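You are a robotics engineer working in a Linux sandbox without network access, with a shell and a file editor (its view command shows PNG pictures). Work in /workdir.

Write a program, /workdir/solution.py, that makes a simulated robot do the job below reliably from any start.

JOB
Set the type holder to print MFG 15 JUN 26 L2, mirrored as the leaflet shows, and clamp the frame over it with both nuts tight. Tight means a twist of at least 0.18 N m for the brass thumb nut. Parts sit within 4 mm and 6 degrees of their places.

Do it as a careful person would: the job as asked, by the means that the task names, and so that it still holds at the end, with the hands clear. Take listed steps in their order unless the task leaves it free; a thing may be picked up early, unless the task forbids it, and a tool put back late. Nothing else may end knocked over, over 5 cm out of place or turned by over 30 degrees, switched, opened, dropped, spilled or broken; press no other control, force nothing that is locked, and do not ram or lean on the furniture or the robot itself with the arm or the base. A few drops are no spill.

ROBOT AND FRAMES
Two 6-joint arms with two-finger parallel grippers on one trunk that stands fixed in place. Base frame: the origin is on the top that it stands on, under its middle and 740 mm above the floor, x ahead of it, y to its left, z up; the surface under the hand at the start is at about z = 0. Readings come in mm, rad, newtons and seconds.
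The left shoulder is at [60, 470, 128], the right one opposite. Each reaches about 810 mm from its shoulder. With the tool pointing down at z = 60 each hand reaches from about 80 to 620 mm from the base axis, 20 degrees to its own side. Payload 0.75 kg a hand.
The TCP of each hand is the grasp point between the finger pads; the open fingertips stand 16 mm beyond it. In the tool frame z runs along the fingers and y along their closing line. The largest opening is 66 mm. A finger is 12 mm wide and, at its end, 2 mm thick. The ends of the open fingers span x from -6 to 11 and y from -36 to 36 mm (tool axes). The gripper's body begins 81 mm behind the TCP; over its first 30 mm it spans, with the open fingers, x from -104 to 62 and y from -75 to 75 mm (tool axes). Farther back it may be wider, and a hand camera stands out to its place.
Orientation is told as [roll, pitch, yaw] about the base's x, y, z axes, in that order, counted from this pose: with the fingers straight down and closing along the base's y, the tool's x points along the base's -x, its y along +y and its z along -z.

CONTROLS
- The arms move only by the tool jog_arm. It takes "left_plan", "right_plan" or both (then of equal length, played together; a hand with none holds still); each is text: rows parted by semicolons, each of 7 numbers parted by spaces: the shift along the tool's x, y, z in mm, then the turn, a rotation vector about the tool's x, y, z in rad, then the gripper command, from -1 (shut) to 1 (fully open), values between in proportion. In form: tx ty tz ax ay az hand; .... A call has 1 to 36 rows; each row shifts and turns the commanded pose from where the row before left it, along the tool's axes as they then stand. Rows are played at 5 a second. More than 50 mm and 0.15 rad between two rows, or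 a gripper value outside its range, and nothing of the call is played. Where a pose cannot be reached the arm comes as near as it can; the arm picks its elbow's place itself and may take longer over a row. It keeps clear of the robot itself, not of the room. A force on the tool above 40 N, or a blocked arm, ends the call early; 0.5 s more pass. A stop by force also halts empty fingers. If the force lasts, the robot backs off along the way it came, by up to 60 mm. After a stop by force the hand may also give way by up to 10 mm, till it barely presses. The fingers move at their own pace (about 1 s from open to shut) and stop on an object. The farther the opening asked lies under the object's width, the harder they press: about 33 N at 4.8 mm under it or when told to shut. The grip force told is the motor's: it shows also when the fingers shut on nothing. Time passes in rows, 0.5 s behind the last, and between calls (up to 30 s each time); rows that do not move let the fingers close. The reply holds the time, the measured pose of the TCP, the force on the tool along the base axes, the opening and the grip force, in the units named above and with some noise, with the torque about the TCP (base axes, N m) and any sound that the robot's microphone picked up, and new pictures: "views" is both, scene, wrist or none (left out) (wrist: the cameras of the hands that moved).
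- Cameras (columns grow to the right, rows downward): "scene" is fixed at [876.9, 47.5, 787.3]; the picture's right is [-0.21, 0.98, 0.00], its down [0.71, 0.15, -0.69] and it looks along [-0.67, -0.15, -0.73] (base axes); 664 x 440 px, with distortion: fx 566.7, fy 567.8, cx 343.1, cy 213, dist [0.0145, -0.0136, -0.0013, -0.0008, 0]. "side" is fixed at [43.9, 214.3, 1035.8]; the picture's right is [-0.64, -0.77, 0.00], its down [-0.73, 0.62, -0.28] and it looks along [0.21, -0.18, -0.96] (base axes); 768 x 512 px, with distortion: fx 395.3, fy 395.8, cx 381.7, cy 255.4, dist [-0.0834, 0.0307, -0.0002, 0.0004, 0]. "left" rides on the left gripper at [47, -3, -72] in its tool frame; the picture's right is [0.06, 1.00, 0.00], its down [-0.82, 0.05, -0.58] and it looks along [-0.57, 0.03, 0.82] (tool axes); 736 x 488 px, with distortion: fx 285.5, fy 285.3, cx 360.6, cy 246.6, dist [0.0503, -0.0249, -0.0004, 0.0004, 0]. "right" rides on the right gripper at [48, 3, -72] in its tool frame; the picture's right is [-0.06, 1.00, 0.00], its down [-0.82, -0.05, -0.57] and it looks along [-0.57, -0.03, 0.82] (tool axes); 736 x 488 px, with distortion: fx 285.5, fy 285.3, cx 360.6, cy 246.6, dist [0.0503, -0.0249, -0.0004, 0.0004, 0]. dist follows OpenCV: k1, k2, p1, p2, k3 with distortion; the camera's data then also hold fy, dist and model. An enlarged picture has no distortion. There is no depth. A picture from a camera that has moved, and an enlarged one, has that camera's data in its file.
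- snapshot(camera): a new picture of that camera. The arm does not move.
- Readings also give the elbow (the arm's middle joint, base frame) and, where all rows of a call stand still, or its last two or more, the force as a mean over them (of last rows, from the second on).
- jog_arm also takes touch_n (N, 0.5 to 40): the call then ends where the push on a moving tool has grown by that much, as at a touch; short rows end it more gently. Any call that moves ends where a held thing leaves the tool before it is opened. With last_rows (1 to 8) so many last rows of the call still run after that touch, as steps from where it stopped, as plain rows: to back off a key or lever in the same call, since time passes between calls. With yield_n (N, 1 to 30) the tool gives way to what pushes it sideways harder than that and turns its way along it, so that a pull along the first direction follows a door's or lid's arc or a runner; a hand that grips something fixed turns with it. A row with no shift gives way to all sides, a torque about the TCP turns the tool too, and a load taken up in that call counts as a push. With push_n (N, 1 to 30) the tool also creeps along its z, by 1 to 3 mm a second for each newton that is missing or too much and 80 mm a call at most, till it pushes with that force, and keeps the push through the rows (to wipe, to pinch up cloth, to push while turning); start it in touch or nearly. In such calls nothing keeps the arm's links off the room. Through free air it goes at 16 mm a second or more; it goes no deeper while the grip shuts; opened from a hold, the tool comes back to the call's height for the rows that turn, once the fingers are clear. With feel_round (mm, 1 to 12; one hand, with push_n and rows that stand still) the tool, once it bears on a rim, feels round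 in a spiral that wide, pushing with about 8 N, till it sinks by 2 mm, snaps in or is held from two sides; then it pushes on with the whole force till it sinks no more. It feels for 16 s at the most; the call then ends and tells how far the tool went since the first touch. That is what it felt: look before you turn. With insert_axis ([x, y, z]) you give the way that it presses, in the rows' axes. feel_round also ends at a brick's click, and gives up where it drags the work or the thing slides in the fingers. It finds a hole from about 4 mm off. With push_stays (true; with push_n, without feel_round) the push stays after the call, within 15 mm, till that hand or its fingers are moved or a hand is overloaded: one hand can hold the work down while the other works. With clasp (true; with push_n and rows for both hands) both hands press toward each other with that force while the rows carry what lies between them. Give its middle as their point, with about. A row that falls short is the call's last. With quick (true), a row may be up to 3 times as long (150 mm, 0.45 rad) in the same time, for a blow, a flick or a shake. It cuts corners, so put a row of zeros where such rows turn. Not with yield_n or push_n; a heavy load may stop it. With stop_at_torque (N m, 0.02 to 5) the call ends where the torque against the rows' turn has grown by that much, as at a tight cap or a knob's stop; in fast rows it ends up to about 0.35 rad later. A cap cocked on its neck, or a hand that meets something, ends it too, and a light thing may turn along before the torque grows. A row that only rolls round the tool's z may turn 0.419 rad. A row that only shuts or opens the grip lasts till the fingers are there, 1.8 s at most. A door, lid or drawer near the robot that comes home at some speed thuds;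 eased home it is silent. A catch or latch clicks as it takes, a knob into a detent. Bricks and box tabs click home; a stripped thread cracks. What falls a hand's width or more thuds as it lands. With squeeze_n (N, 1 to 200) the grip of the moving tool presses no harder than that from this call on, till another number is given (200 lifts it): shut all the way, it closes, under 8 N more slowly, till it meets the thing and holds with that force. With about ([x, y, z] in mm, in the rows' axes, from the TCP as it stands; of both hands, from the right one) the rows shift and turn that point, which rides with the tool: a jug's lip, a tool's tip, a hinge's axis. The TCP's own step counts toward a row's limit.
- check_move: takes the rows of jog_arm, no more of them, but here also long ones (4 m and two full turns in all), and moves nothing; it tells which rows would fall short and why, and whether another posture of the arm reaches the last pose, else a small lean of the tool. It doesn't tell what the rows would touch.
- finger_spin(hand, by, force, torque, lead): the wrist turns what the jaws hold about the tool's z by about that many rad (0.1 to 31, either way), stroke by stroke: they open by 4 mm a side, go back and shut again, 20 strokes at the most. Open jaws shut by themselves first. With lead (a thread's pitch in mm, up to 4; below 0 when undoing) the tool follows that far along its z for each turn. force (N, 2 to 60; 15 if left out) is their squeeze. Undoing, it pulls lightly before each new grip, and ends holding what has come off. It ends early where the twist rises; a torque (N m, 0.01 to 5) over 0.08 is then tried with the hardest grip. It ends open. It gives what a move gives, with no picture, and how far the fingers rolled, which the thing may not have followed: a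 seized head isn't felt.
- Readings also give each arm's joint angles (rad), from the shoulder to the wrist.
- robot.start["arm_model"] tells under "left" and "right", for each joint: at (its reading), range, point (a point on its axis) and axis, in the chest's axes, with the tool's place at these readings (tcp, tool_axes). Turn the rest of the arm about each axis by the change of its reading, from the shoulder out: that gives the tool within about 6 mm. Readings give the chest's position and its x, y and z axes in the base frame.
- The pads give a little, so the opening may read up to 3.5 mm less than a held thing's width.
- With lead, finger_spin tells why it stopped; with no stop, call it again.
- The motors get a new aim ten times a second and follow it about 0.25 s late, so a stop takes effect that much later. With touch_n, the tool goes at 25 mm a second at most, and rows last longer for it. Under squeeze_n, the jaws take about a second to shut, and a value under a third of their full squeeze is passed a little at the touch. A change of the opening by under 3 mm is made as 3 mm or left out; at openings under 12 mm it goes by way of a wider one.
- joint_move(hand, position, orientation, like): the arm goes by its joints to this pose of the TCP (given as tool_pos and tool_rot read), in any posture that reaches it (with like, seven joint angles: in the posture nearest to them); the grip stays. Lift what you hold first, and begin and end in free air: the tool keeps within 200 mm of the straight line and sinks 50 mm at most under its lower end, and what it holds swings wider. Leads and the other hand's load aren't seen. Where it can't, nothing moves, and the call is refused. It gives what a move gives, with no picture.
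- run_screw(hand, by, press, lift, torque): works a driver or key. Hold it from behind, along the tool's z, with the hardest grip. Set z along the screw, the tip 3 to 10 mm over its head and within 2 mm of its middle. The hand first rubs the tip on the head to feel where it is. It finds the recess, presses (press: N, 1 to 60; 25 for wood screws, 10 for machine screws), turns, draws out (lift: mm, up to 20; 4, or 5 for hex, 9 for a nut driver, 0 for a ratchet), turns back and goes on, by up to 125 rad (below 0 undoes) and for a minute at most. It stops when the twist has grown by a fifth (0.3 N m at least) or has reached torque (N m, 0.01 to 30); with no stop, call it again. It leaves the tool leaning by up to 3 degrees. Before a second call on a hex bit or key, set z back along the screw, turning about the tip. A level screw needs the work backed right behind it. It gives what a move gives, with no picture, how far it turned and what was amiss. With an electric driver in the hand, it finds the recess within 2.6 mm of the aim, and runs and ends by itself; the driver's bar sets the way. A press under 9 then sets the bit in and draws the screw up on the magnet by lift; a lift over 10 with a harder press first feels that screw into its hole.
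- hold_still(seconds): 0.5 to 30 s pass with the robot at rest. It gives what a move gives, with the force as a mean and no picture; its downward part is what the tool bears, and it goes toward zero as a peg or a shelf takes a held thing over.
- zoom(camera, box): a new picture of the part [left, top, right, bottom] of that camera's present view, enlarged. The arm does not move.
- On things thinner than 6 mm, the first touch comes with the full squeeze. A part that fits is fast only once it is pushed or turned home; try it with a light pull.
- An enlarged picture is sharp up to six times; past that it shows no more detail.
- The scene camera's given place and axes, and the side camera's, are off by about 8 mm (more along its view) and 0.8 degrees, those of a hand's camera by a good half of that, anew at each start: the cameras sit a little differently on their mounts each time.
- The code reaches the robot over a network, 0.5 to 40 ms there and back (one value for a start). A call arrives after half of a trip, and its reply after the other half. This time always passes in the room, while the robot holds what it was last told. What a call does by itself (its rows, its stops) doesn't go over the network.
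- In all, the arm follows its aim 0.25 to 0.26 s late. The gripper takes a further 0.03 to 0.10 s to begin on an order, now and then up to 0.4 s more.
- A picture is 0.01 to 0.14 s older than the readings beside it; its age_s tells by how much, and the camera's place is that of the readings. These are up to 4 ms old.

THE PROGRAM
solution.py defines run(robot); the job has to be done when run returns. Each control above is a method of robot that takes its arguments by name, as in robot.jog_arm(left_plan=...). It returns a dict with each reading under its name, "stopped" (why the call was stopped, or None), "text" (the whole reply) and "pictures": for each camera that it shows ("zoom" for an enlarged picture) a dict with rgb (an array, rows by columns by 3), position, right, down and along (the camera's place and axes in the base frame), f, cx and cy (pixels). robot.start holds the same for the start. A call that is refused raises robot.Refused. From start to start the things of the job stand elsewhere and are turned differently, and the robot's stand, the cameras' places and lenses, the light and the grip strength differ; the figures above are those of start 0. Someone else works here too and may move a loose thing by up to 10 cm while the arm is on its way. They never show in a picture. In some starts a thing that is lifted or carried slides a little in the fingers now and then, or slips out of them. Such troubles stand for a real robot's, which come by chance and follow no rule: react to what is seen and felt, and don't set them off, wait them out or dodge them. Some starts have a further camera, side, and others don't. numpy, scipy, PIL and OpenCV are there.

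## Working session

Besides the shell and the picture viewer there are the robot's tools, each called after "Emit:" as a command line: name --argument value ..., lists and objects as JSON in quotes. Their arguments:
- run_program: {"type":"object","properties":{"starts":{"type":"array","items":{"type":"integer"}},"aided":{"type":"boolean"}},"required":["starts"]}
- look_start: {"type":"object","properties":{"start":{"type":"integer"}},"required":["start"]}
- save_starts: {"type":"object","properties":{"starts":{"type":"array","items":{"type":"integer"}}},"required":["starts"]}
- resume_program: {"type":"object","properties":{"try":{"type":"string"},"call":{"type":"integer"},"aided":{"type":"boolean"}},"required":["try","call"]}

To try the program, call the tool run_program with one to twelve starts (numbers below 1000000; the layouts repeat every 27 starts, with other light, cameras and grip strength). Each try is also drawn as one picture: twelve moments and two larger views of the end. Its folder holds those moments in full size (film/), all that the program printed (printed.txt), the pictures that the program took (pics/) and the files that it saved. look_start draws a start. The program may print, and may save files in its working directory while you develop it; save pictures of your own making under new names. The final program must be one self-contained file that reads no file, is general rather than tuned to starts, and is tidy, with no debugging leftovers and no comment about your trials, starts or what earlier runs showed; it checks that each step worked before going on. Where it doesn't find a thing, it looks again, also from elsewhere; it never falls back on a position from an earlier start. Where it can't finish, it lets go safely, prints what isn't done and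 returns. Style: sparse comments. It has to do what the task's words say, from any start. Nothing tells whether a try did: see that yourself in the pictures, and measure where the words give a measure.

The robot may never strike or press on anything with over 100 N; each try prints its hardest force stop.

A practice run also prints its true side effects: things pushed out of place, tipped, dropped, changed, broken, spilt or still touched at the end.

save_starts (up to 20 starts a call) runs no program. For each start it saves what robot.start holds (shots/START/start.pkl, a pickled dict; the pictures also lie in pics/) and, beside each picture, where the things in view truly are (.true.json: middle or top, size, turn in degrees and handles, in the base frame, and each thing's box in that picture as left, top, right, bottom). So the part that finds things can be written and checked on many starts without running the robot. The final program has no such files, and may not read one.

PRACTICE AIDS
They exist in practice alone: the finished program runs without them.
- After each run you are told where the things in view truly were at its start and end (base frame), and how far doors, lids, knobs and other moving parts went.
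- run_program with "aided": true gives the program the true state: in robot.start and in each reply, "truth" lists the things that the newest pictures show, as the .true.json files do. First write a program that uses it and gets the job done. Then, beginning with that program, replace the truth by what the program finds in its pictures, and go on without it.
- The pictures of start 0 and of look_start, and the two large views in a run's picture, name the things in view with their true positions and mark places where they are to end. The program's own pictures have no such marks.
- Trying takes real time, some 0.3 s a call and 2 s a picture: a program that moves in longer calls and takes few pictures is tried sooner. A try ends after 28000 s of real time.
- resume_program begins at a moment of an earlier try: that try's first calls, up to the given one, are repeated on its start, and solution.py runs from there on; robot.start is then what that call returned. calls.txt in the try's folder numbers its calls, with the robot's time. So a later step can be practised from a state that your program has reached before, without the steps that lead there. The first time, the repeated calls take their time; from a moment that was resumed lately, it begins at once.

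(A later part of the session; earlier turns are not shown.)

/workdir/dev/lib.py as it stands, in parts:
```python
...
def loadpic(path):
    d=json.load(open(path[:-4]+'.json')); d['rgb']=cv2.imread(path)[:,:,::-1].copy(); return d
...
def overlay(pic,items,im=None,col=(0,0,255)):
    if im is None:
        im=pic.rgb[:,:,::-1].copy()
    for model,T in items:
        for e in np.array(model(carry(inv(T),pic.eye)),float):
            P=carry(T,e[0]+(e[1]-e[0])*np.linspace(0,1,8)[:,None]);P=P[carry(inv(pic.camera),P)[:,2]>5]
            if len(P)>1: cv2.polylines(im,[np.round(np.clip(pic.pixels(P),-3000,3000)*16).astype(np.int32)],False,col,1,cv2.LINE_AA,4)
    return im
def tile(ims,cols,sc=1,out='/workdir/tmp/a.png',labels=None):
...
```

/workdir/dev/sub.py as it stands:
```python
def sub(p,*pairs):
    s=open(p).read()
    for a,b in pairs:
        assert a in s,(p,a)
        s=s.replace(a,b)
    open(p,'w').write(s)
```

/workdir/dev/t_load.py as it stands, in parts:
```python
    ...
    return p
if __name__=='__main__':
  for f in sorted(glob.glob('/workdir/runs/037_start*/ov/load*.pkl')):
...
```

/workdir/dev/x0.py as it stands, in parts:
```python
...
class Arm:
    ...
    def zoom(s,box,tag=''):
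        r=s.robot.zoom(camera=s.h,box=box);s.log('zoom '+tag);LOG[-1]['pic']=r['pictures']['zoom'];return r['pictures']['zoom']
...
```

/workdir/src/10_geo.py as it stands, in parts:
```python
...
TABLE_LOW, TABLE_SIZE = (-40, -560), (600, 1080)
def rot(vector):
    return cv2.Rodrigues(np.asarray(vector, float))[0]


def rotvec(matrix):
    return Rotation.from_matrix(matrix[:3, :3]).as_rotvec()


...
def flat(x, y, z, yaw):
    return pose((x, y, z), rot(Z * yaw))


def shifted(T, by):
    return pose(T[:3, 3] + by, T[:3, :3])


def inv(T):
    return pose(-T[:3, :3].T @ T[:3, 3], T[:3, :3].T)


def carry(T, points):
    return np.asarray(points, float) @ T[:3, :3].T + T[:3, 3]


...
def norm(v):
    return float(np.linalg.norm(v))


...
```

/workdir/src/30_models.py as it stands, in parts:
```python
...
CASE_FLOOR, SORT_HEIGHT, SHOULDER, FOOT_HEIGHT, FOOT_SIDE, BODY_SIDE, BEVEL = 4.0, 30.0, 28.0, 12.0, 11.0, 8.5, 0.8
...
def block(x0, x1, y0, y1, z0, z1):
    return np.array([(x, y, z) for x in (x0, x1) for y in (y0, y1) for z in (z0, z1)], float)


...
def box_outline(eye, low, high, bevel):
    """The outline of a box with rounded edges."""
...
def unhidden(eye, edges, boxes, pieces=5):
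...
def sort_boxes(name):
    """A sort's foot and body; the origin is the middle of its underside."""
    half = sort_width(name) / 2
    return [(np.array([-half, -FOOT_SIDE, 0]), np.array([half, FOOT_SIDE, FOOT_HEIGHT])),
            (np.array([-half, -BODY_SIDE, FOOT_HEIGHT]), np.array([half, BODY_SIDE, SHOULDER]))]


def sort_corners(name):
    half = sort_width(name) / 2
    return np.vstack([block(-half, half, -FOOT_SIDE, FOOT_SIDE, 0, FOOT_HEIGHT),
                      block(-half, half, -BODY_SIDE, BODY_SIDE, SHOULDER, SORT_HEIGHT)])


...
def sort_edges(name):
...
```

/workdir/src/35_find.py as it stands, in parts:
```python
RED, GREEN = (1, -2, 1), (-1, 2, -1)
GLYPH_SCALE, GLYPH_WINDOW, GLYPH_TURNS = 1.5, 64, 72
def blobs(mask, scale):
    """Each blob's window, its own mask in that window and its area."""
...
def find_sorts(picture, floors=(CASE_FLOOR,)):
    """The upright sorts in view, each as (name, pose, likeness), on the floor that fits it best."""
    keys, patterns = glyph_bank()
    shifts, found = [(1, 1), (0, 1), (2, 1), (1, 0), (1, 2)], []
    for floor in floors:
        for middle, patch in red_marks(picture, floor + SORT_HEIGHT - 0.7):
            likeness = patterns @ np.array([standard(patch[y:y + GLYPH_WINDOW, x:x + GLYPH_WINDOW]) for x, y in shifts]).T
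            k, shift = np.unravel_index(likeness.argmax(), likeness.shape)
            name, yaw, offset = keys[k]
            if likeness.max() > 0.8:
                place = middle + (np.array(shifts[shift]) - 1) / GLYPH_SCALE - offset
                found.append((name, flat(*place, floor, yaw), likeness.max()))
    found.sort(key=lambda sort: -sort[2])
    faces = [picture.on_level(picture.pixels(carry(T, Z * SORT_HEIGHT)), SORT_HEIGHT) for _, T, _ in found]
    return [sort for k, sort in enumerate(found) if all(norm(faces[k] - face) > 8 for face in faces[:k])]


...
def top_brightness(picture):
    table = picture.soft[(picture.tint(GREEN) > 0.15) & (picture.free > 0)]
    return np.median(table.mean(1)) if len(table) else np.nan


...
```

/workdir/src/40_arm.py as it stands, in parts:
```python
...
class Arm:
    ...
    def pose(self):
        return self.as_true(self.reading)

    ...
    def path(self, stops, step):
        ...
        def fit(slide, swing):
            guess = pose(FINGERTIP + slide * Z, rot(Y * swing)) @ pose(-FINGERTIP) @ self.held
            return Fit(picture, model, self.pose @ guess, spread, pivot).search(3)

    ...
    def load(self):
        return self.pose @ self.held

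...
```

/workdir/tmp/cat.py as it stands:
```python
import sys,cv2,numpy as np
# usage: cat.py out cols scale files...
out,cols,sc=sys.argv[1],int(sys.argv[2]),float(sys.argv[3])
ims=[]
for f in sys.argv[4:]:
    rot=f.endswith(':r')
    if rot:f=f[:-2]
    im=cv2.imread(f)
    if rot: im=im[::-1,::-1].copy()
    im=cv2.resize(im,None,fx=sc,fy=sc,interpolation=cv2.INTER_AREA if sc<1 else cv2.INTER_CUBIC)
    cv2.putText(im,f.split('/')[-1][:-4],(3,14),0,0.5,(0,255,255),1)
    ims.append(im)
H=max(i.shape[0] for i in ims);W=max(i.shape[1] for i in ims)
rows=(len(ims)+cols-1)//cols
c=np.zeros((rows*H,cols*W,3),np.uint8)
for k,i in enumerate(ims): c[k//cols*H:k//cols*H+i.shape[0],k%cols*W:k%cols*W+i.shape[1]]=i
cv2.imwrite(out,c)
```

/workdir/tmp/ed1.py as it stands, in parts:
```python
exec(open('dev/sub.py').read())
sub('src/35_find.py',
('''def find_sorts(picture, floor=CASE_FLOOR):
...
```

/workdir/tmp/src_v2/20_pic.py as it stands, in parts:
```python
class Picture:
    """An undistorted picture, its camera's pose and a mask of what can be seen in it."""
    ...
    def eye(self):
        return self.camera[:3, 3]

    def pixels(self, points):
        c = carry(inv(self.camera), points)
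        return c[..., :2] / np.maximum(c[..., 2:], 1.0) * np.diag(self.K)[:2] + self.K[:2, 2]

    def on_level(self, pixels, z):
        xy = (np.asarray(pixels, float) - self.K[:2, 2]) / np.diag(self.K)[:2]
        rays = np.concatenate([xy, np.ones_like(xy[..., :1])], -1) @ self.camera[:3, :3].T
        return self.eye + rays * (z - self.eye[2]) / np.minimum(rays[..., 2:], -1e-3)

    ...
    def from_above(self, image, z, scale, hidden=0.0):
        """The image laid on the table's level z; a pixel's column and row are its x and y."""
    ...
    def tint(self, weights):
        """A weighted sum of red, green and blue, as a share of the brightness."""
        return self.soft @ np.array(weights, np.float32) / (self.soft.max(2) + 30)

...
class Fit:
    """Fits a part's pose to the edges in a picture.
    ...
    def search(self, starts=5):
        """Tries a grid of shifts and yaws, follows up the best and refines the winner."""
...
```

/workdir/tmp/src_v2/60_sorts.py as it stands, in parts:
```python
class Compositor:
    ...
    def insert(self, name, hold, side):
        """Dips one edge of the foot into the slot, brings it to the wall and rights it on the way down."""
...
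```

```bash
cd /workdir && grep -n "isn't where" -B6 runs/037_start8/log.txt | cut -c1-150 | head -24; ls runs/037_start7/pics | tail -8;  python3 tmp/cat.py tmp/a.png 2 0.8 runs/037_start7/ov/123.jpg runs/037_start7/ov/124.jpg $(ls runs/037_start7/film/*.png | tail -2)
```

```text
117-138 l lower<put_down at[217.4 137.3  36.8] miss[ 3.1 -0.8  1.8][-0.1 -0.5  0.1] F[ 2.8 -2.6 -3.9] w15.9 g33 
118-140 l put_down<free_hands at[217.5 137.2  36.9] miss[ 3.2 -0.9  1.9][-0.2 -0.5  0.2] F[1.  1.1 1.5] w35.7 g0 
119-142 l rise<put_down at[215.9 138.9  85.5] miss[-1.6  1.7 -1.4][ 0.4  0.2 -0.1] F[-0.9  0.  -4.7] w35.7 g0 
120-143 l rise<free_hands at[214.4 138.3 129.1] miss[-1.5 -0.6 -0.9][-0.1  0.2 -0.4] F[-0.7 -0.2 -5.9] w35.7 g0 
121-## step 
122-147 l travel<pick at[547.9 200.   93.6] miss[-1.8 -3.7 -3.3][-0.4  0.9 -0.5] F[-8.   2.9  2.3] w35.7 g0 
123:!! 1 isn't where it was
124-149 l rise<free_hands at[550.7 199.8 128.5] miss[ 1.8 -0.5 -1.5][0.2 0.2 0.3] F[-0.7 -0.4 -5.4] w35.7 g0 
125:!!! 1 isn't where it was
208_zoom.json
208_zoom.png
211_zoom.json
211_zoom.png
227_zoom.json
227_zoom.png
230_zoom.json
230_zoom.png
```

View /workdir/tmp/a.png

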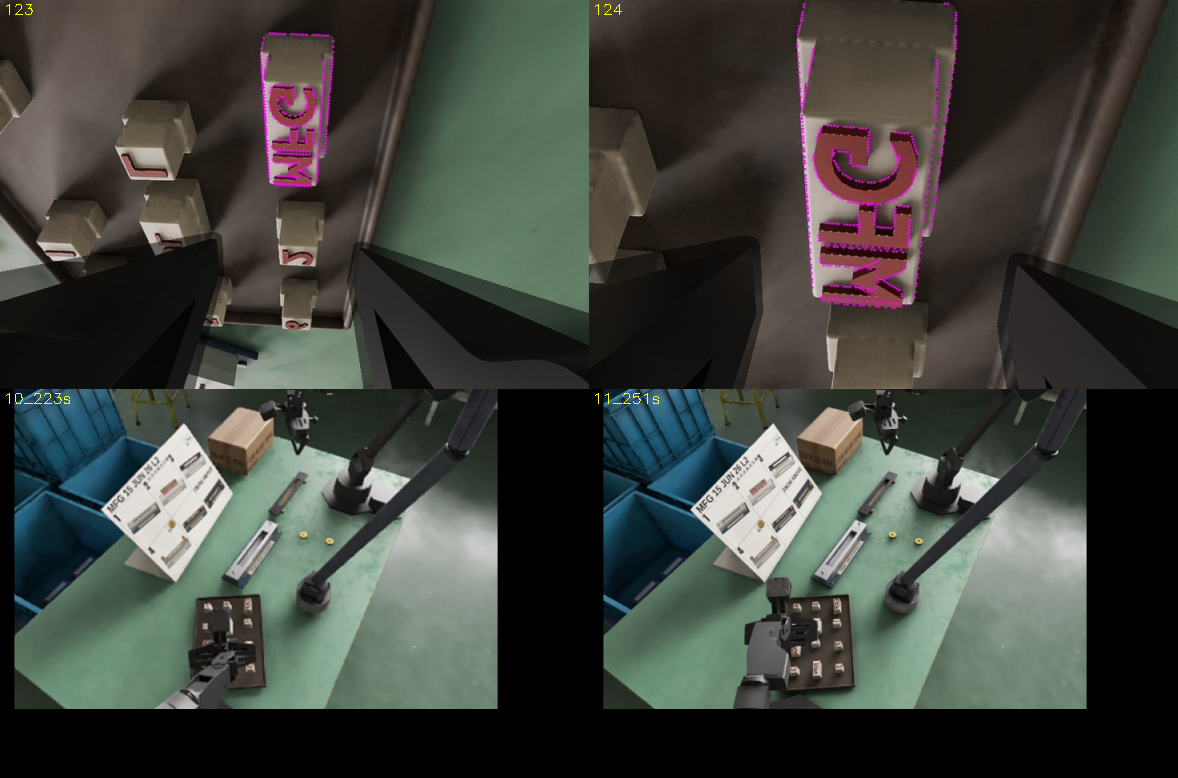

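```bash
cd /workdir && cat > dev/t_f1.py <<'EOF'
import sys; sys.path.insert(0,'/workdir/dev')
from lib import *
ims=[]
for run in ('037_start8','037_start3','037_start7','037_start10','036_start3','036_start8'):
  for f in sorted(glob.glob(f'/workdir/runs/{run}/pics/*zoom.png'))[:14]:
    p=Picture(loadpic(f))
    if p.eye[2]<230: continue
    out=[]
    for name,T,l in find_sorts(p):
        t=time.time();fit=Fit(p,sort_edges(name),T,[2,2,8,0.04,0.04,0.06],(0,0,30)).search(2)
        out.append(f'{name}({T[0,3]:.0f},{T[1,3]:.0f}) {l:.2f}/{fit.score:.2f}')
        if T[0,3]>420: ims.append(overlay(p,[(sort_edges(name),fit.pose)]))
    print(run,f[-12:-9],*out)
print(time.time()-t)
if ims: tile(ims[:4],2,0.7)
xs=[]
for n in range(27):
    t=json.load(open(glob.glob(f'/workdir/shots/{n}/pics/*scene.true.json')[0]))
    t=t if isinstance(t,list) else t.get('things',t)
    if n==0: print(str(t)[:600])
EOF
python3 dev/t_f1.py
```

```text
037_start8 010 5(175,141) 0.99/0.99 2(235,194) 0.98/0.96 JUL(178,197) 0.98/0.91 6(232,136) 0.97/0.92
037_start8 011 5(175,141) 0.99/1.00 1(123,201) 0.98/0.93 L(181,254) 0.98/1.00 2(234,194) 0.98/0.97 6(231,136) 0.97/0.99 MFG(238,252) 0.97/0.99 JUL(178,197) 0.97/0.96
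037_start8 012 5(175,141) 0.99/0.94 3(242,310) 0.99/1.00 L(181,254) 0.98/1.00 2(234,194) 0.98/0.97 MFG(238,252) 0.98/0.98 JUL(178,197) 0.98/0.95 6(232,136) 0.97/0.94
037_start8 013 5(175,141) 0.99/1.00 1(123,201) 0.98/0.94 3(241,310) 0.98/0.99 7(126,257) 0.98/1.00 2(129,314) 0.98/1.00 L(181,254) 0.98/1.00 2(234,194) 0.98/0.96 MFG(238,251) 0.97/0.99 6(231,136) 0.97/0.96 JUN(185,312) 0.95/0.99 JUL(178,198) 0.94/0.99
037_start8 014
037_start8 015 L(181,254) 0.99/1.00 3(242,310) 0.98/0.98 JUL(178,197) 0.98/0.93 MFG(238,251) 0.98/0.99 6(232,136) 0.98/0.94 2(234,194) 0.98/0.97 JUN(185,312) 0.95/0.99
037_start3 010 1(228,261) 0.98/0.95 L(290,312) 0.98/0.85 EXP(221,204) 0.95/0.93 JUL(283,255) 0.92/0.94 1(232,318) 0.82/0.34
037_start3 011 L(290,312) 0.98/0.73 2(338,248) 0.96/0.90 6(331,191) 0.96/0.69 MFG(345,305) 0.95/0.84 JUL(283,255) 0.94/0.95
037_start3 012 L(290,312) 0.98/0.84 2(338,248) 0.96/0.89 6(331,191) 0.96/0.62 JUL(283,255) 0.95/0.93 MFG(345,305) 0.95/0.86
037_start3 015 5(275,194) 0.99/0.94 2(337,246) 0.97/0.99 6(330,188) 0.96/0.94 JUL(282,252) 0.94/1.00
037_start3 016 L(288,310) 0.98/0.96 5(275,194) 0.98/0.97 2(337,246) 0.96/1.00 6(330,188) 0.95/0.95 MFG(343,303) 0.94/0.95 JUL(282,252) 0.93/0.99
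037_start3 017 1(532,225) 0.85/0.38 1(526,205) 0.80/0.48
037_start3 018 L(288,310) 0.99/1.00 3(351,361) 0.97/0.91 2(337,246) 0.97/0.97 6(330,188) 0.97/0.91 JUN(296,368) 0.95/0.94 MFG(344,303) 0.94/0.95
037_start3 019 2(239,375) 0.99/0.81 7(232,317) 0.99/0.79 L(288,310) 0.98/0.88 5(275,194) 0.98/0.97 3(351,361) 0.97/0.88 6(330,188) 0.96/0.85 2(337,246) 0.96/0.99 JUL(282,252) 0.95/0.99 MFG(343,303) 0.93/0.96 JUN(296,368) 0.93/0.95
037_start3 020 2(239,375) 0.99/0.84 7(232,317) 0.99/0.77 5(275,194) 0.98/0.95 L(288,310) 0.98/0.87 2(337,246) 0.96/0.97 3(351,361) 0.96/0.82 6(330,188) 0.95/0.88 MFG(343,303) 0.92/0.95 JUN(295,368) 0.92/0.95 JUL(282,252) 0.92/0.99
037_start7 010 1(117,161) 1.00/0.90 5(197,146) 0.98/0.96 2(207,226) 0.98/1.00 EXP(151,113) 0.97/0.86 JUL(163,194) 0.96/0.86 6(242,178) 0.89/0.59
037_start7 011 5(197,146) 0.99/0.97 2(207,226) 0.99/0.99 3(140,319) 0.98/0.99 JUL(163,194) 0.98/0.86 MFG(173,273) 0.97/0.98 6(242,178) 0.90/0.76
037_start7 012 1(117,161) 1.00/0.93 L(129,241) 0.99/0.97 5(197,146) 0.99/0.99 2(207,226) 0.98/0.99 3(140,319) 0.98/0.99 JUL(163,194) 0.97/0.88 MFG(173,273) 0.96/0.99 6(242,178) 0.90/0.59
037_start7 015 6(246,177) 0.98/0.96
037_start10 011 1(148,254) 0.99/0.94 5(164,176) 0.98/0.97 2(243,194) 0.98/0.96 6(211,146) 0.98/0.97 MFG(276,243) 0.96/0.96 JUL(195,224) 0.95/0.94
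037_start10 012 L(227,273) 0.99/1.00 1(148,254) 0.99/0.95 5(164,176) 0.98/0.97 2(243,194) 0.97/0.99 6(211,146) 0.97/0.97 JUL(195,224) 0.95/0.96
037_start10 013 L(227,273) 0.99/1.00 2(212,354) 0.99/1.00 7(179,303) 0.99/1.00 2(243,194) 0.98/0.96 3(310,293) 0.98/0.83 MFG(276,243) 0.96/0.98 JUL(195,224) 0.95/0.95
037_start10 016 3(298,302) 0.98/0.98 MFG(267,252) 0.96/1.00 JUN(251,332) 0.95/0.99
037_start10 017 3(298,302) 0.98/0.98 MFG(267,253) 0.96/1.00 JUN(251,332) 0.95/0.99
036_start3 010 1(228,261) 0.98/0.97 L(290,312) 0.98/0.82 EXP(221,204) 0.95/0.90 JUL(283,255) 0.94/0.94 1(233,318) 0.86/0.32
036_start3 011 L(290,312) 0.99/0.71 2(338,248) 0.97/0.91 JUL(283,255) 0.96/0.94 6(331,191) 0.96/0.68 MFG(345,305) 0.95/0.85
036_start3 012 L(290,312) 0.98/0.80 2(338,248) 0.97/0.87 MFG(345,305) 0.95/0.87 JUL(283,255) 0.95/0.94
036_start3 013 L(290,312) 0.98/0.71 2(338,248) 0.96/0.94 JUL(283,255) 0.95/0.96 MFG(345,305) 0.95/0.85
036_start3 016 5(275,194) 0.98/0.94 2(337,246) 0.98/0.99 6(330,188) 0.96/0.97 JUL(282,252) 0.95/1.00
036_start3 017 L(288,310) 0.98/1.00 5(275,194) 0.98/0.95 2(337,246) 0.97/0.99 6(330,188) 0.96/0.92 JUL(282,252) 0.93/1.00 MFG(344,303) 0.93/0.94
036_start3 018 1(533,225) 0.85/0.37
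036_start3 019 L(288,310) 0.99/0.88 2(337,246) 0.97/0.97 3(351,361) 0.97/0.91 6(330,188) 0.97/0.93 JUN(296,368) 0.95/0.95 MFG(344,303) 0.93/0.95
036_start3 020 2(239,375) 0.99/0.80 7(232,317) 0.99/0.79 L(288,310) 0.98/0.88 5(275,194) 0.98/0.96 3(351,361) 0.97/0.88 2(337,246) 0.97/0.97 6(330,188) 0.96/0.90 JUL(282,252) 0.95/0.99 JUN(296,368) 0.94/0.95 MFG(344,303) 0.93/0.95
036_start3 021 2(239,375) 0.99/0.91 7(232,317) 0.99/0.91 5(275,195) 0.98/0.95 L(288,310) 0.98/0.99 2(337,246) 0.96/1.00 3(351,361) 0.96/0.94 6(330,188) 0.94/0.79 JUL(282,252) 0.93/1.00 JUN(296,368) 0.92/0.93 MFG(344,303) 0.92/0.94
036_start3 043 L(287,308) 0.99/0.95 3(350,359) 0.98/0.99 2(336,244) 0.97/0.94 MFG(332,292) 0.97/0.98 JUN(295,366) 0.95/0.96
036_start8 010 5(175,140) 0.99/0.98 2(235,194) 0.98/0.98 6(231,136) 0.98/0.94 JUL(178,197) 0.98/0.94
036_start8 011 5(175,140) 0.99/0.96 1(123,201) 0.99/0.90 L(181,254) 0.98/1.00 2(235,194) 0.98/0.96 MFG(238,251) 0.97/0.99 6(231,136) 0.97/0.94 JUL(178,197) 0.97/0.90
036_start8 012 5(175,140) 0.99/0.98 1(123,201) 0.99/0.97 3(242,310) 0.98/0.97 2(129,314) 0.98/1.00 L(181,254) 0.98/1.00 7(126,257) 0.98/1.00 2(235,194) 0.98/0.99 6(232,136) 0.97/0.96 MFG(238,251) 0.96/0.99 JUL(178,197) 0.96/0.98 JUN(185,311) 0.94/0.99
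036_start8 013
036_start8 014 1(123,201) 0.99/0.94 5(175,140) 0.99/1.00 2(129,314) 0.98/1.00 L(181,254) 0.98/1.00 3(242,310) 0.98/0.99 7(126,257) 0.98/1.00 2(234,194) 0.98/0.99 6(232,136) 0.97/0.97 MFG(238,251) 0.97/0.98 JUN(185,312) 0.95/0.99 JUL(178,197) 0.95/0.98
036_start8 015 L(181,254) 0.99/1.00 3(242,310) 0.99/0.98 2(235,194) 0.98/0.92 MFG(238,251) 0.98/0.99 JUN(185,312) 0.95/0.99
036_start8 037 3(242,311) 0.99/0.99 MFG(241,277) 0.98/1.00 2(234,196) 0.98/0.97 L(182,256) 0.98/1.00 JUL(179,200) 0.97/0.98 JUN(185,313) 0.95/0.98
036_start8 041 5(175,141) 0.98/0.99 1(123,202) 0.98/0.95 7(127,258) 0.98/1.00 L(182,255) 0.98/1.00 2(235,194) 0.98/0.97 JUL(179,198) 0.97/0.97 6(232,137) 0.96/0.95 EXP(121,146) 0.94/0.98
036_start8 042 5(176,141) 0.99/0.96 2(235,194) 0.98/0.99 6(231,137) 0.98/0.93 JUL(179,198) 0.98/0.93
036_start8 043 1(123,201) 0.98/0.91 5(175,141) 0.98/0.94 3(242,310) 0.98/0.91 L(182,255) 0.98/1.00 7(127,258) 0.98/0.99 2(130,314) 0.98/1.00 2(235,194) 0.97/0.97 6(232,137) 0.97/0.92 MFG(241,276) 0.97/0.99 JUL(179,198) 0.95/0.99 EXP(121,145) 0.94/0.99 JUN(185,313) 0.94/0.97
036_start8 044 3(242,310) 0.99/0.98 L(182,255) 0.99/1.00 MFG(241,276) 0.98/0.99 2(235,194) 0.98/0.97 JUN(185,313) 0.96/0.97
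0.02266716957092285
[{'name': 'mfg type', 'centre': [237.0, 238.0, 19.0], 'size': [36.0, 22.0, 30.0], 'yaw': -81.0, 'tilt': 0, 'foot_top_z': [4.0, 34.0], 'box': [520, 269, 548, 289]}, {'name': 'figure one type', 'centre': [135.0, 163.0, 19.0], 'size': [14.0, 22.0, 30.0], 'yaw': -81.0, 'tilt': 0, 'foot_top_z': [4.0, 34.0], 'box': [485, 219, 497, 237]}, {'name': 'figure five type', 'centre': [200.0, 114.0, 19.0], 'size': [14.0, 22.0, 30.0], 'yaw': -81.0, 'tilt': 0, 'foot_top_z': [4.0, 34.0], 'box': [456, 241, 467, 259]}, {'name': 'june type', 'centre': [173.0, 286.0, 19.0], 'size': [36.0, 22.0, 30.0], 'yaw': -81.0,
```

View /workdir/tmp/a.png

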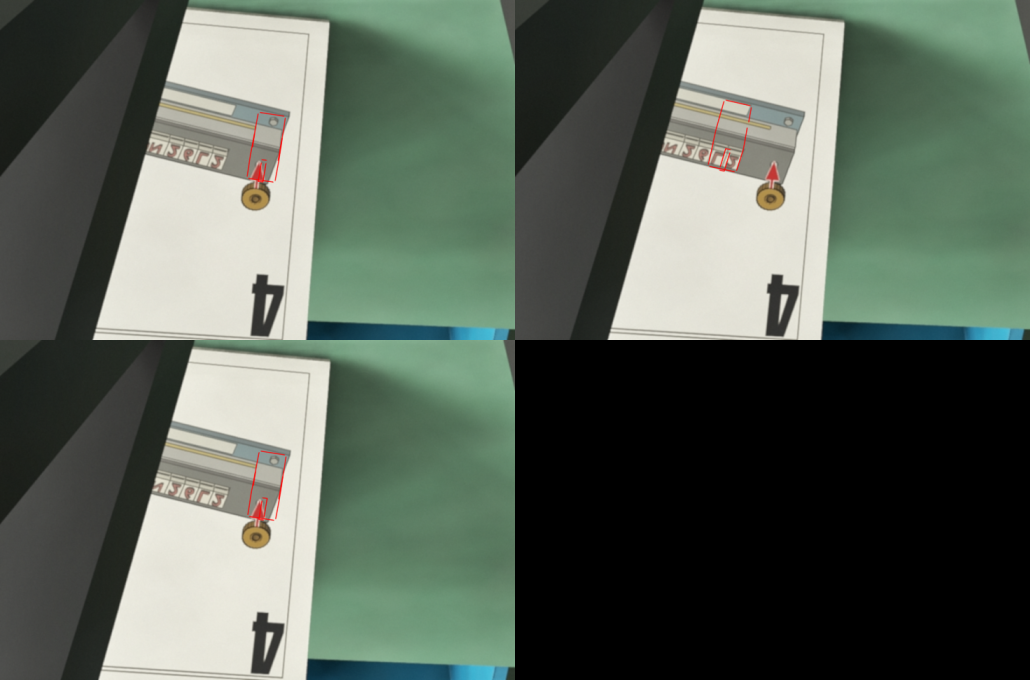

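```bash
cd /workdir && python3 - <<'EOF'
import sys; sys.path.insert(0,'dev')
from sub import sub
sub('src/35_find.py',("""            if likeness.max() > 0.8:
                place = middle + (np.array(shifts[shift]) - 1) / GLYPH_SCALE - offset
                found.append((name, flat(*place, floor, yaw), likeness.max()))
""","""            T = flat(*(middle + (np.array(shifts[shift]) - 1) / GLYPH_SCALE - offset), floor, yaw)
            if likeness.max() > 0.8 and Fit(picture, sort_edges(name), T, [2, 2, 8, 0.04, 0.04, 0.06],
                                            (0, 0, SORT_HEIGHT)).search(2).score > 0.55:
                found.append((name, T, likeness.max()))
"""))
EOF
ls runs/036_start3/pics/*.png | tail -14; ls runs/036_start8/pics/*.png | tail -14; cat dev/d1.py; python3 tmp/cat.py tmp/a.png 2 1 $(ls runs/036_start3/pics/*_left.png | tail -2) $(ls runs/036_start8/pics/*_left.png | tail -2)
```

```text
runs/036_start3/pics/289_zoom.png
runs/036_start3/pics/290_zoom.png
runs/036_start3/pics/291_zoom.png
runs/036_start3/pics/292_zoom.png
runs/036_start3/pics/294_left.png
runs/036_start3/pics/295_zoom.png
runs/036_start3/pics/296_zoom.png
runs/036_start3/pics/297_zoom.png
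runs/036_start3/pics/298_zoom.png
runs/036_start3/pics/300_left.png
runs/036_start3/pics/301_zoom.png
runs/036_start3/pics/302_zoom.png
runs/036_start3/pics/303_zoom.png
runs/036_start3/pics/304_zoom.png
runs/036_start8/pics/221_zoom.png
runs/036_start8/pics/222_zoom.png
runs/036_start8/pics/223_zoom.png
runs/036_start8/pics/224_zoom.png
runs/036_start8/pics/226_left.png
runs/036_start8/pics/227_zoom.png
runs/036_start8/pics/228_zoom.png
runs/036_start8/pics/229_zoom.png
runs/036_start8/pics/230_zoom.png
runs/036_start8/pics/232_left.png
runs/036_start8/pics/234_zoom.png
runs/036_start8/pics/235_zoom.png
runs/036_start8/pics/236_zoom.png
runs/036_start8/pics/237_zoom.png
def run(robot):
    b=Bench(robot);b.prepare();c=Compositor(b);arm=b.left;rng=np.random.default_rng(int(os.getcwd().split('start')[1]))
    for k,name in enumerate(['MFG','1','5','JUN','2','6','L','JUL']):
        def step():
            arm.opening=36;T=c.locate(name);hold=c.setting_hold(name,T)
            if hold is None: return
            c.pick(name,T,hold)
            p=arm.pose[:3,3]
            if k%2: p=np.r_[(p[:2]+b.holder[:2,3]+(-120,100))/2,0]
            G=pose((p[0],p[1],rng.uniform(70,100)),rot(np.r_[rng.uniform(-.45,.45,2),0])@arm.pose[:3,:3])
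            b.travel(arm,G,70,20);arm.grip(30);arm.grip(40)
            b.overview(arm,p[0]-20,p[1],220);arm.look(np.array([p[0],p[1],10]),170);c.known=[]
        persist(b,step,1)
    for v in c.VIEWS[:4]:
        pic=b.overview(arm,*v,220)
        for dx in(-80,40):
            for dy in(-90,90): arm.look(np.array([v[0]+dx,v[1]+dy,10]),170)
```

View /workdir/tmp/a.png

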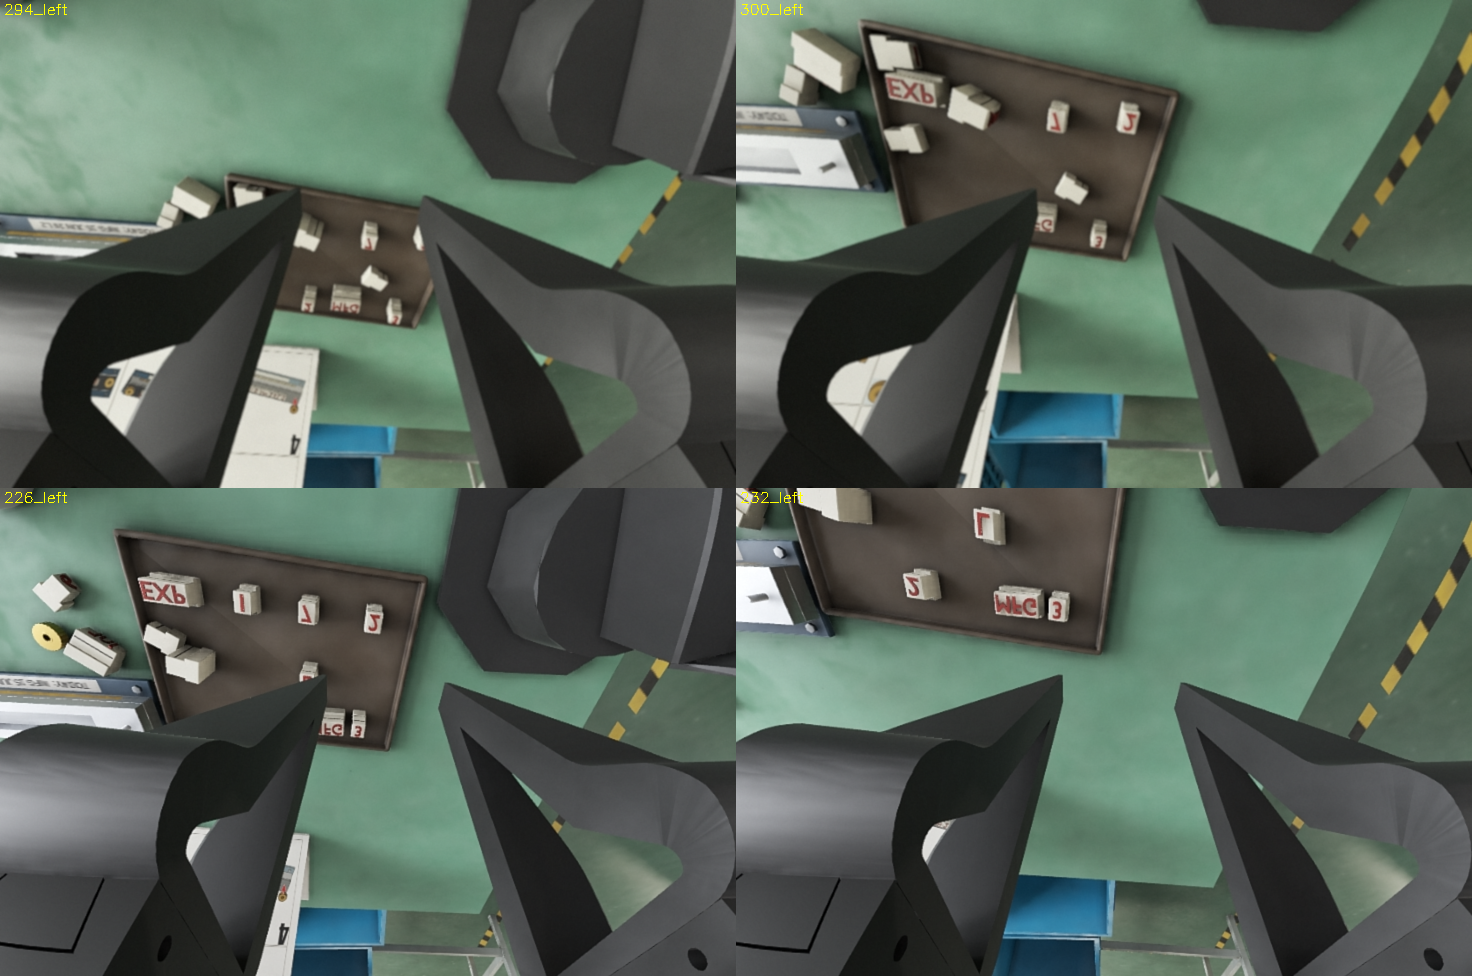

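```bash
cd /workdir && cat > dev/t_ly.py <<'EOF'
import sys; sys.path.insert(0,'/workdir/dev')
from lib import *
def blank_edges(name):
    def edges(eye):
        foot, body = sort_boxes(name)
        upper = [e for e in box_outline(eye, *body, BEVEL) if e[:, 2].max() > FOOT_HEIGHT + 1]
        return unhidden(eye, box_outline(eye, *foot, BEVEL), [body], 3) + unhidden(eye, upper, [foot], 2)
    return edges
def lying(name):
    """Poses of the sort at rest on an end and on a side, its face towards x"""
    out=[]
    for R in (rot(Y*np.pi/2), rot(Y*0.155)@rot(Z*np.pi/2)@rot(X*np.pi/2)):
        c=sort_corners(name)[:, :]@R.T
        T=pose((0,0,0),R)@pose((0,0,-14))
        out.append(shifted(T,-Z*carry(T,np.vstack([block(*np.array(b).T.ravel()) for b in sort_boxes(name)]))[:,2].min()))
    return out
def pale_spots(picture,z):
    top=top_brightness(picture)
    pale=((picture.soft.min(2)>0.9*top)&(picture.tint(GREEN)<0.1)).astype(np.float32)
    above,_=picture.from_above(pale,z,1)
    for window,own,area in blobs(cv2.morphologyEx((above>0.5).astype(np.uint8),cv2.MORPH_OPEN,np.ones((5,5))),1):
        if 200<area<2500:
            yield np.argwhere(own).mean(0)[::-1]+(window[1].start,window[0].start)+TABLE_LOW,area
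if __name__=='__main__':
  for R in lying('1')+lying('MFG'): print(R)
  ims=[]
  fs=sorted(glob.glob('/workdir/runs/036_start3/pics/*zoom.png'))[-16:]+sorted(glob.glob('/workdir/runs/036_start8/pics/*zoom.png'))[-16:]
  for f in fs:
    p=Picture(loadpic(f));im=p.rgb[:,:,::-1].copy();any_=False
    for spot,area in pale_spots(p,20):
        px=p.pixels(np.r_[spot,20]);res=[]
        for name in ('1','MFG'):
            for k,L in enumerate(lying(name)):
                h=carry(L,sort_corners(name))[:,2].max()+2
                c=p.on_level(px,h*0.8)
                for yaw in np.arange(12)*np.pi/6:
                    G=flat(*c[:2],2,yaw)@L
                    sp=abs(L[:3,:3].T)@[4,4,4];sr=abs(L[:3,:3].T)@[0.03,0.03,0.13]
                    fit=Fit(p,lambda eye:[carry(L,e) for e in blank_edges(name)(carry(inv(L),eye))],flat(*c[:2],2,yaw),[4,4,5,0.03,0.03,0.13]).search(2)
                    res.append((fit.score,fit.count,name,k,yaw,fit.pose@L))
        res.sort(key=lambda r:-r[0]);b=res[0]
        o=next(r for r in res if (r[2],r[3])!=(b[2],b[3]) or norm(rotvec(inv(r[5])@b[5]))>0.3)
        print(f[-25:-9].replace('/pics',''),spot.round(),int(area),'best %.2f n%d %s k%d'%b[:4],' next %.2f n%d %s k%d'%o[:4])
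        if b[0]>0.5:
            overlay(p,[(blank_edges(b[2]),b[5])],im,(255,0,0));cv2.putText(im,'%.2f'%b[0],tuple(int(v) for v in px),0,0.8,(0,0,255),2);any_=True
    if any_: ims.append(im)
  tile(ims[:16],4,0.55)
EOF
time python3 dev/t_ly.py
```

```text
[[  0.   0.   1. -14.]
 [  0.   1.   0.   0.]
 [ -1.   0.   0.   7.]
 [  0.   0.   0.   1.]]
[[  0.     0.15   0.99 -13.83]
 [  1.     0.    -0.     0.  ]
 [ -0.     0.99  -0.15  12.72]
 [  0.     0.     0.     1.  ]]
[[  0.   0.   1. -14.]
 [  0.   1.   0.   0.]
 [ -1.   0.   0.  18.]
 [  0.   0.   0.   1.]]
[[  0.     0.15   0.99 -13.83]
 [  1.     0.    -0.     0.  ]
 [ -0.     0.99  -0.15  12.72]
 [  0.     0.     0.     1.  ]]
_start3/283 [247. -10.] 599 best 0.74 n48 MFG k1  next 0.70 n31 1 k0
_start3/283 [245.  45.] 280 best 0.67 n28 1 k0  next 0.64 n32 1 k0
_start3/283 [247.  85.] 203 best 0.65 n33 1 k0  next 0.59 n23 1 k1
_start3/283 [225. 102.] 365 best 0.74 n26 1 k1  next 0.54 n33 MFG k1
_start3/283 [208. 130.] 815 best 0.90 n60 MFG k1  next 0.80 n73 MFG k1
_start3/283 [198. 189.] 528 best 0.83 n35 1 k0  next 0.71 n30 1 k1
_start3/283 [239. 248.] 649 best 0.82 n37 MFG k0  next 0.82 n50 MFG k0
_start3/284 [239. 248.] 667 best 0.87 n55 MFG k0  next 0.85 n40 MFG k0
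_start3/284 [233. 317.] 413 best 0.51 n18 1 k1  next 0.49 n17 1 k1
_start3/284 [230. 377.] 466 best 0.72 n29 1 k0  next 0.62 n29 1 k0
_start3/285 [280.  58.] 2210 best 0.59 n49 MFG k1  next 0.58 n62 MFG k1
_start3/285 [225. 102.] 358 best 0.79 n44 1 k1  next 0.47 n41 MFG k1
_start3/285 [208. 130.] 813 best 0.90 n114 MFG k1  next 0.81 n77 MFG k1
_start3/285 [198. 189.] 517 best 0.86 n54 1 k0  next 0.71 n39 1 k1
_start3/285 [239. 248.] 643 best 0.89 n78 MFG k0  next 0.76 n51 MFG k0
_start3/286 [239. 248.] 660 best 0.97 n86 MFG k0  next 0.76 n54 MFG k0
_start3/286 [232. 317.] 395 best 0.45 n27 1 k1  next 0.44 n29 1 k0
_start3/286 [292. 321.] 240 best 0.50 n10 1 k0  next 0.45 n13 MFG k1
_start3/286 [230. 377.] 459 best 0.52 n30 1 k0  next 0.46 n26 1 k1
_start3/289 [250.  45.] 225 best 0.83 n55 1 k1  next 0.75 n56 1 k1
_start3/289 [262. 175.] 511 best 0.91 n69 1 k0  next 0.71 n53 MFG k0
_start3/289 [229. 246.] 563 best 1.00 n53 MFG k0  next 0.82 n45 1 k0
_start3/290 [229. 246.] 573 best 1.00 n55 MFG k0  next 0.78 n43 1 k0
_start3/290 [326. 291.] 501 best 0.64 n28 1 k1  next 0.58 n26 1 k0
_start3/290 [233. 312.] 258 best 0.51 n35 1 k1  next 0.49 n37 1 k0
_start3/290 [299. 326.] 601 best 0.86 n56 1 k0  next 0.65 n36 1 k0
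_start3/290 [349. 357.] 412 best 0.68 n25 1 k1  next 0.68 n27 1 k1
_start3/290 [229. 374.] 386 best 0.57 n38 1 k0  next 0.53 n43 1 k0
_start3/291 [290.  94.] 2257 best 0.41 n29 1 k0  next 0.40 n32 1 k0
_start3/291 [268. 176.] 216 best 0.90 n35 1 k0  next 0.78 n25 MFG k0
_start3/292 [326. 292.] 457 best 0.65 n55 MFG k0  next 0.61 n38 1 k0
_start3/292 [299. 326.] 598 best 0.89 n74 1 k0  next 0.66 n45 1 k0
_start3/292 [349. 356.] 379 best 0.47 n27 1 k0  next 0.45 n29 1 k1
_start3/295 [242.  41.] 1365 best 0.77 n17 1 k1  next 0.75 n15 1 k0
_start3/295 [219. 109.] 218 best 0.53 n30 MFG k1  next 0.45 n18 1 k1
_start3/295 [208. 132.] 721 best 0.79 n46 MFG k1  next 0.63 n22 1 k1
_start3/295 [195. 190.] 373 best 0.57 n32 MFG k1  next 0.54 n28 MFG k1
_start3/297 [219. 109.] 206 best 0.51 n26 1 k1  next 0.48 n37 MFG k1
_start3/297 [208. 132.] 713 best 0.80 n66 MFG k1  next 0.65 n72 MFG k1
_start3/297 [195. 190.] 386 best 0.59 n48 MFG k1  next 0.50 n27 1 k1
_start3/301 [290.  99.] 1859 best 0.61 n41 MFG k0  next 0.60 n33 MFG k1
_start3/301 [208. 130.] 620 best 0.86 n83 MFG k1  next 0.76 n54 MFG k1
_start3/301 [260. 177.] 530 best 0.93 n57 1 k0  next 0.73 n36 1 k0
_start3/301 [196. 187.] 525 best 0.98 n62 1 k0  next 0.63 n59 MFG k1
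_start3/301 [232. 238.] 626 best 0.92 n59 MFG k0  next 0.62 n33 1 k0
_start3/301 [298. 327.] 534 best 0.85 n33 1 k0  next 0.84 n42 1 k0
_start3/301 [225. 374.] 214 best 0.56 n28 1 k0  next 0.56 n35 MFG k0
_start3/302 [298. 328.] 541 best 0.86 n42 1 k0  next 0.84 n32 1 k0
_start3/302 [225. 374.] 227 best 0.54 n28 1 k1  next 0.54 n51 MFG k1
_start3/303 [260. 177.] 604 best 0.96 n76 1 k0  next 0.67 n46 1 k0
_start3/303 [212. 203.] 295 best 0.71 n29 1 k1  next 0.63 n52 1 k0
_start3/303 [232. 239.] 661 best 0.91 n81 MFG k0  next 0.68 n46 1 k0
_start3/303 [324. 303.] 398 best 0.63 n33 1 k0  next 0.62 n25 1 k1
_start3/303 [229. 316.] 293 best 0.59 n40 1 k1  next 0.57 n47 1 k0
_start3/303 [297. 328.] 605 best 0.90 n61 1 k0  next 0.84 n46 1 k0
_start3/303 [341. 360.] 331 best 0.76 n19 1 k1  next 0.74 n14 1 k0
_start3/303 [226. 374.] 249 best 0.89 n31 1 k0  next 0.86 n31 MFG k0
_start3/304 [298. 328.] 531 best 0.89 n56 1 k0  next 0.79 n41 1 k0
_start3/304 [225. 374.] 220 best 0.53 n36 1 k0  next 0.52 n46 MFG k0
_start8/215 [218.  29.] 379 best 0.69 n37 1 k0  next 0.67 n30 1 k1
_start8/215 [182.  52.] 996 best 0.87 n75 MFG k1  next 0.70 n39 1 k1
_start8/215 [178. 135.] 1271 best 0.94 n75 MFG k0  next 0.73 n46 MFG k0
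_start8/215 [232. 196.] 253 best 0.53 n24 1 k1  next 0.53 n25 1 k1
_start8/215 [125. 204.] 272 best 0.65 n42 1 k0  next 0.59 n48 1 k0
_start8/215 [235. 275.] 545 best 0.69 n27 1 k0  next 0.65 n28 1 k1
_start8/215 [239. 308.] 287 best 0.62 n29 1 k0  next 0.57 n20 1 k1
_start8/216 [235. 274.] 504 best 0.74 n34 1 k1  next 0.70 n42 MFG k1
_start8/216 [239. 308.] 290 best 0.60 n21 1 k1  next 0.60 n21 1 k1
_start8/216 [131. 309.] 216 best 0.62 n38 1 k1  next 0.59 n50 MFG k0
_start8/217 [262.  60.] 1308 best 0.64 n25 1 k0  next 0.61 n34 1 k1
_start8/217 [178. 136.] 1338 best 0.95 n104 MFG k0  next 0.71 n63 MFG k0
_start8/217 [232. 196.] 254 best 0.53 n36 1 k1  next 0.52 n31 1 k1
_start8/217 [235. 274.] 583 best 0.65 n43 1 k0  next 0.63 n36 1 k0
_start8/218 [235. 276.] 472 best 0.63 n42 MFG k0  next 0.62 n41 1 k0
_start8/221 [439.  -9.] 343 best 0.74 n17 MFG k1  next 0.67 n8 1 k0
_start8/221 [262.  66.] 834 best 1.00 n49 MFG k1  next 0.75 n38 MFG k0
_start8/223 [444.  43.] 293 best 0.91 n20 MFG k1  next 0.88 n15 1 k0
_start8/227 [248.  37.] 946 best 0.72 n18 MFG k1  next 0.64 n23 1 k0
_start8/227 [189.  54.] 654 best 0.74 n34 MFG k1  next 0.69 n38 1 k0
_start8/227 [183. 130.] 1463 best 0.97 n75 MFG k0  next 0.81 n52 MFG k0
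_start8/227 [116. 144.] 303 best 0.72 n33 1 k1  next 0.63 n34 1 k0
_start8/227 [233. 280.] 219 best 1.00 n14 MFG k0  next 0.78 n7 1 k1
_start8/229 [184. 134.] 1746 best 0.98 n101 MFG k0  next 0.76 n60 MFG k0
_start8/229 [121. 147.] 705 best 0.81 n42 1 k1  next 0.62 n51 1 k1
_start8/229 [125. 204.] 431 best 0.52 n35 1 k0  next 0.50 n39 1 k0
_start8/229 [155. 222.] 294 best 0.35 n33 MFG k1  next 0.25 n30 MFG k1
_start8/229 [184. 255.] 246 best 0.41 n20 1 k1  next 0.41 n28 1 k1
_start8/229 [126. 259.] 252 best 0.59 n38 1 k1  next 0.50 n48 MFG k0
_start8/229 [236. 280.] 389 best 0.81 n17 1 k0  next 0.63 n12 1 k0
_start8/229 [235. 308.] 205 best 1.00 n18 1 k1  next 0.68 n13 1 k0
_start8/230 [234. 284.] 208 best 0.91 n20 MFG k0  next 0.84 n21 1 k0
_start8/234 [233. 207.] 219 best 0.58 n30 1 k1  next 0.51 n37 1 k0
_start8/234 [234. 283.] 319 best 0.81 n39 1 k1  next 0.78 n43 1 k0
_start8/236 [234. 282.] 319 best 0.82 n49 1 k1  next 0.67 n51 1 k1
real	1m33.108s
user	1m33.161s
sys	0m0.152s
```

View /workdir/tmp/a.png

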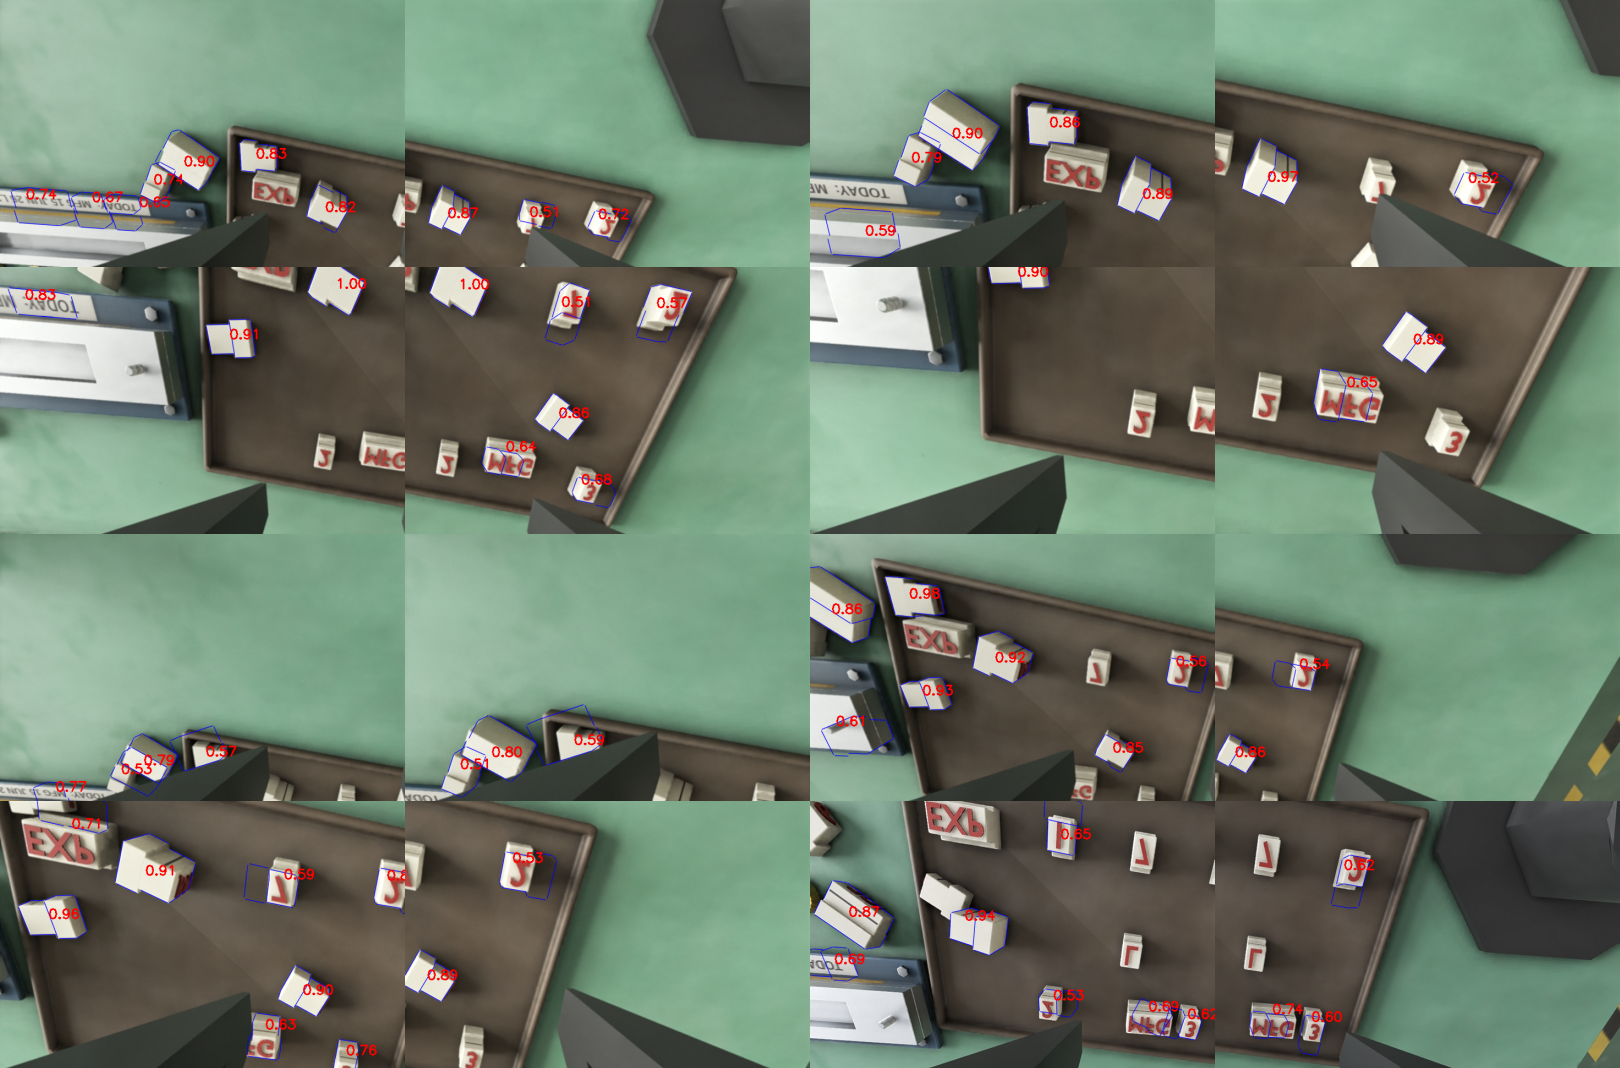

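```bash
cd /workdir && python3 tmp/cat.py tmp/a.png 3 0.7 $(for k in 388 390 398 414 417 423; do ls runs/030_start10/pics/${k}_*.png; done); sed -n 355,372p runs/030_start10/calls.txt | cut -c1-110
```

```text
355 429.0 s jog_arm
356 430.3 s jog_arm
357 431.6 s jog_arm
358 431.7 s zoom
359 433.7 s jog_arm
360 434.6 s jog_arm
361 436.1 s jog_arm
362 437.9 s jog_arm
363 443.4 s jog_arm
364 443.4 s snapshot
365 443.6 s snapshot
366 443.8 s zoom
367 446.0 s jog_arm
368 446.0 s snapshot
369 446.2 s zoom
370 446.4 s zoom
371 446.7 s check_move
372 452.8 s jog_arm
```

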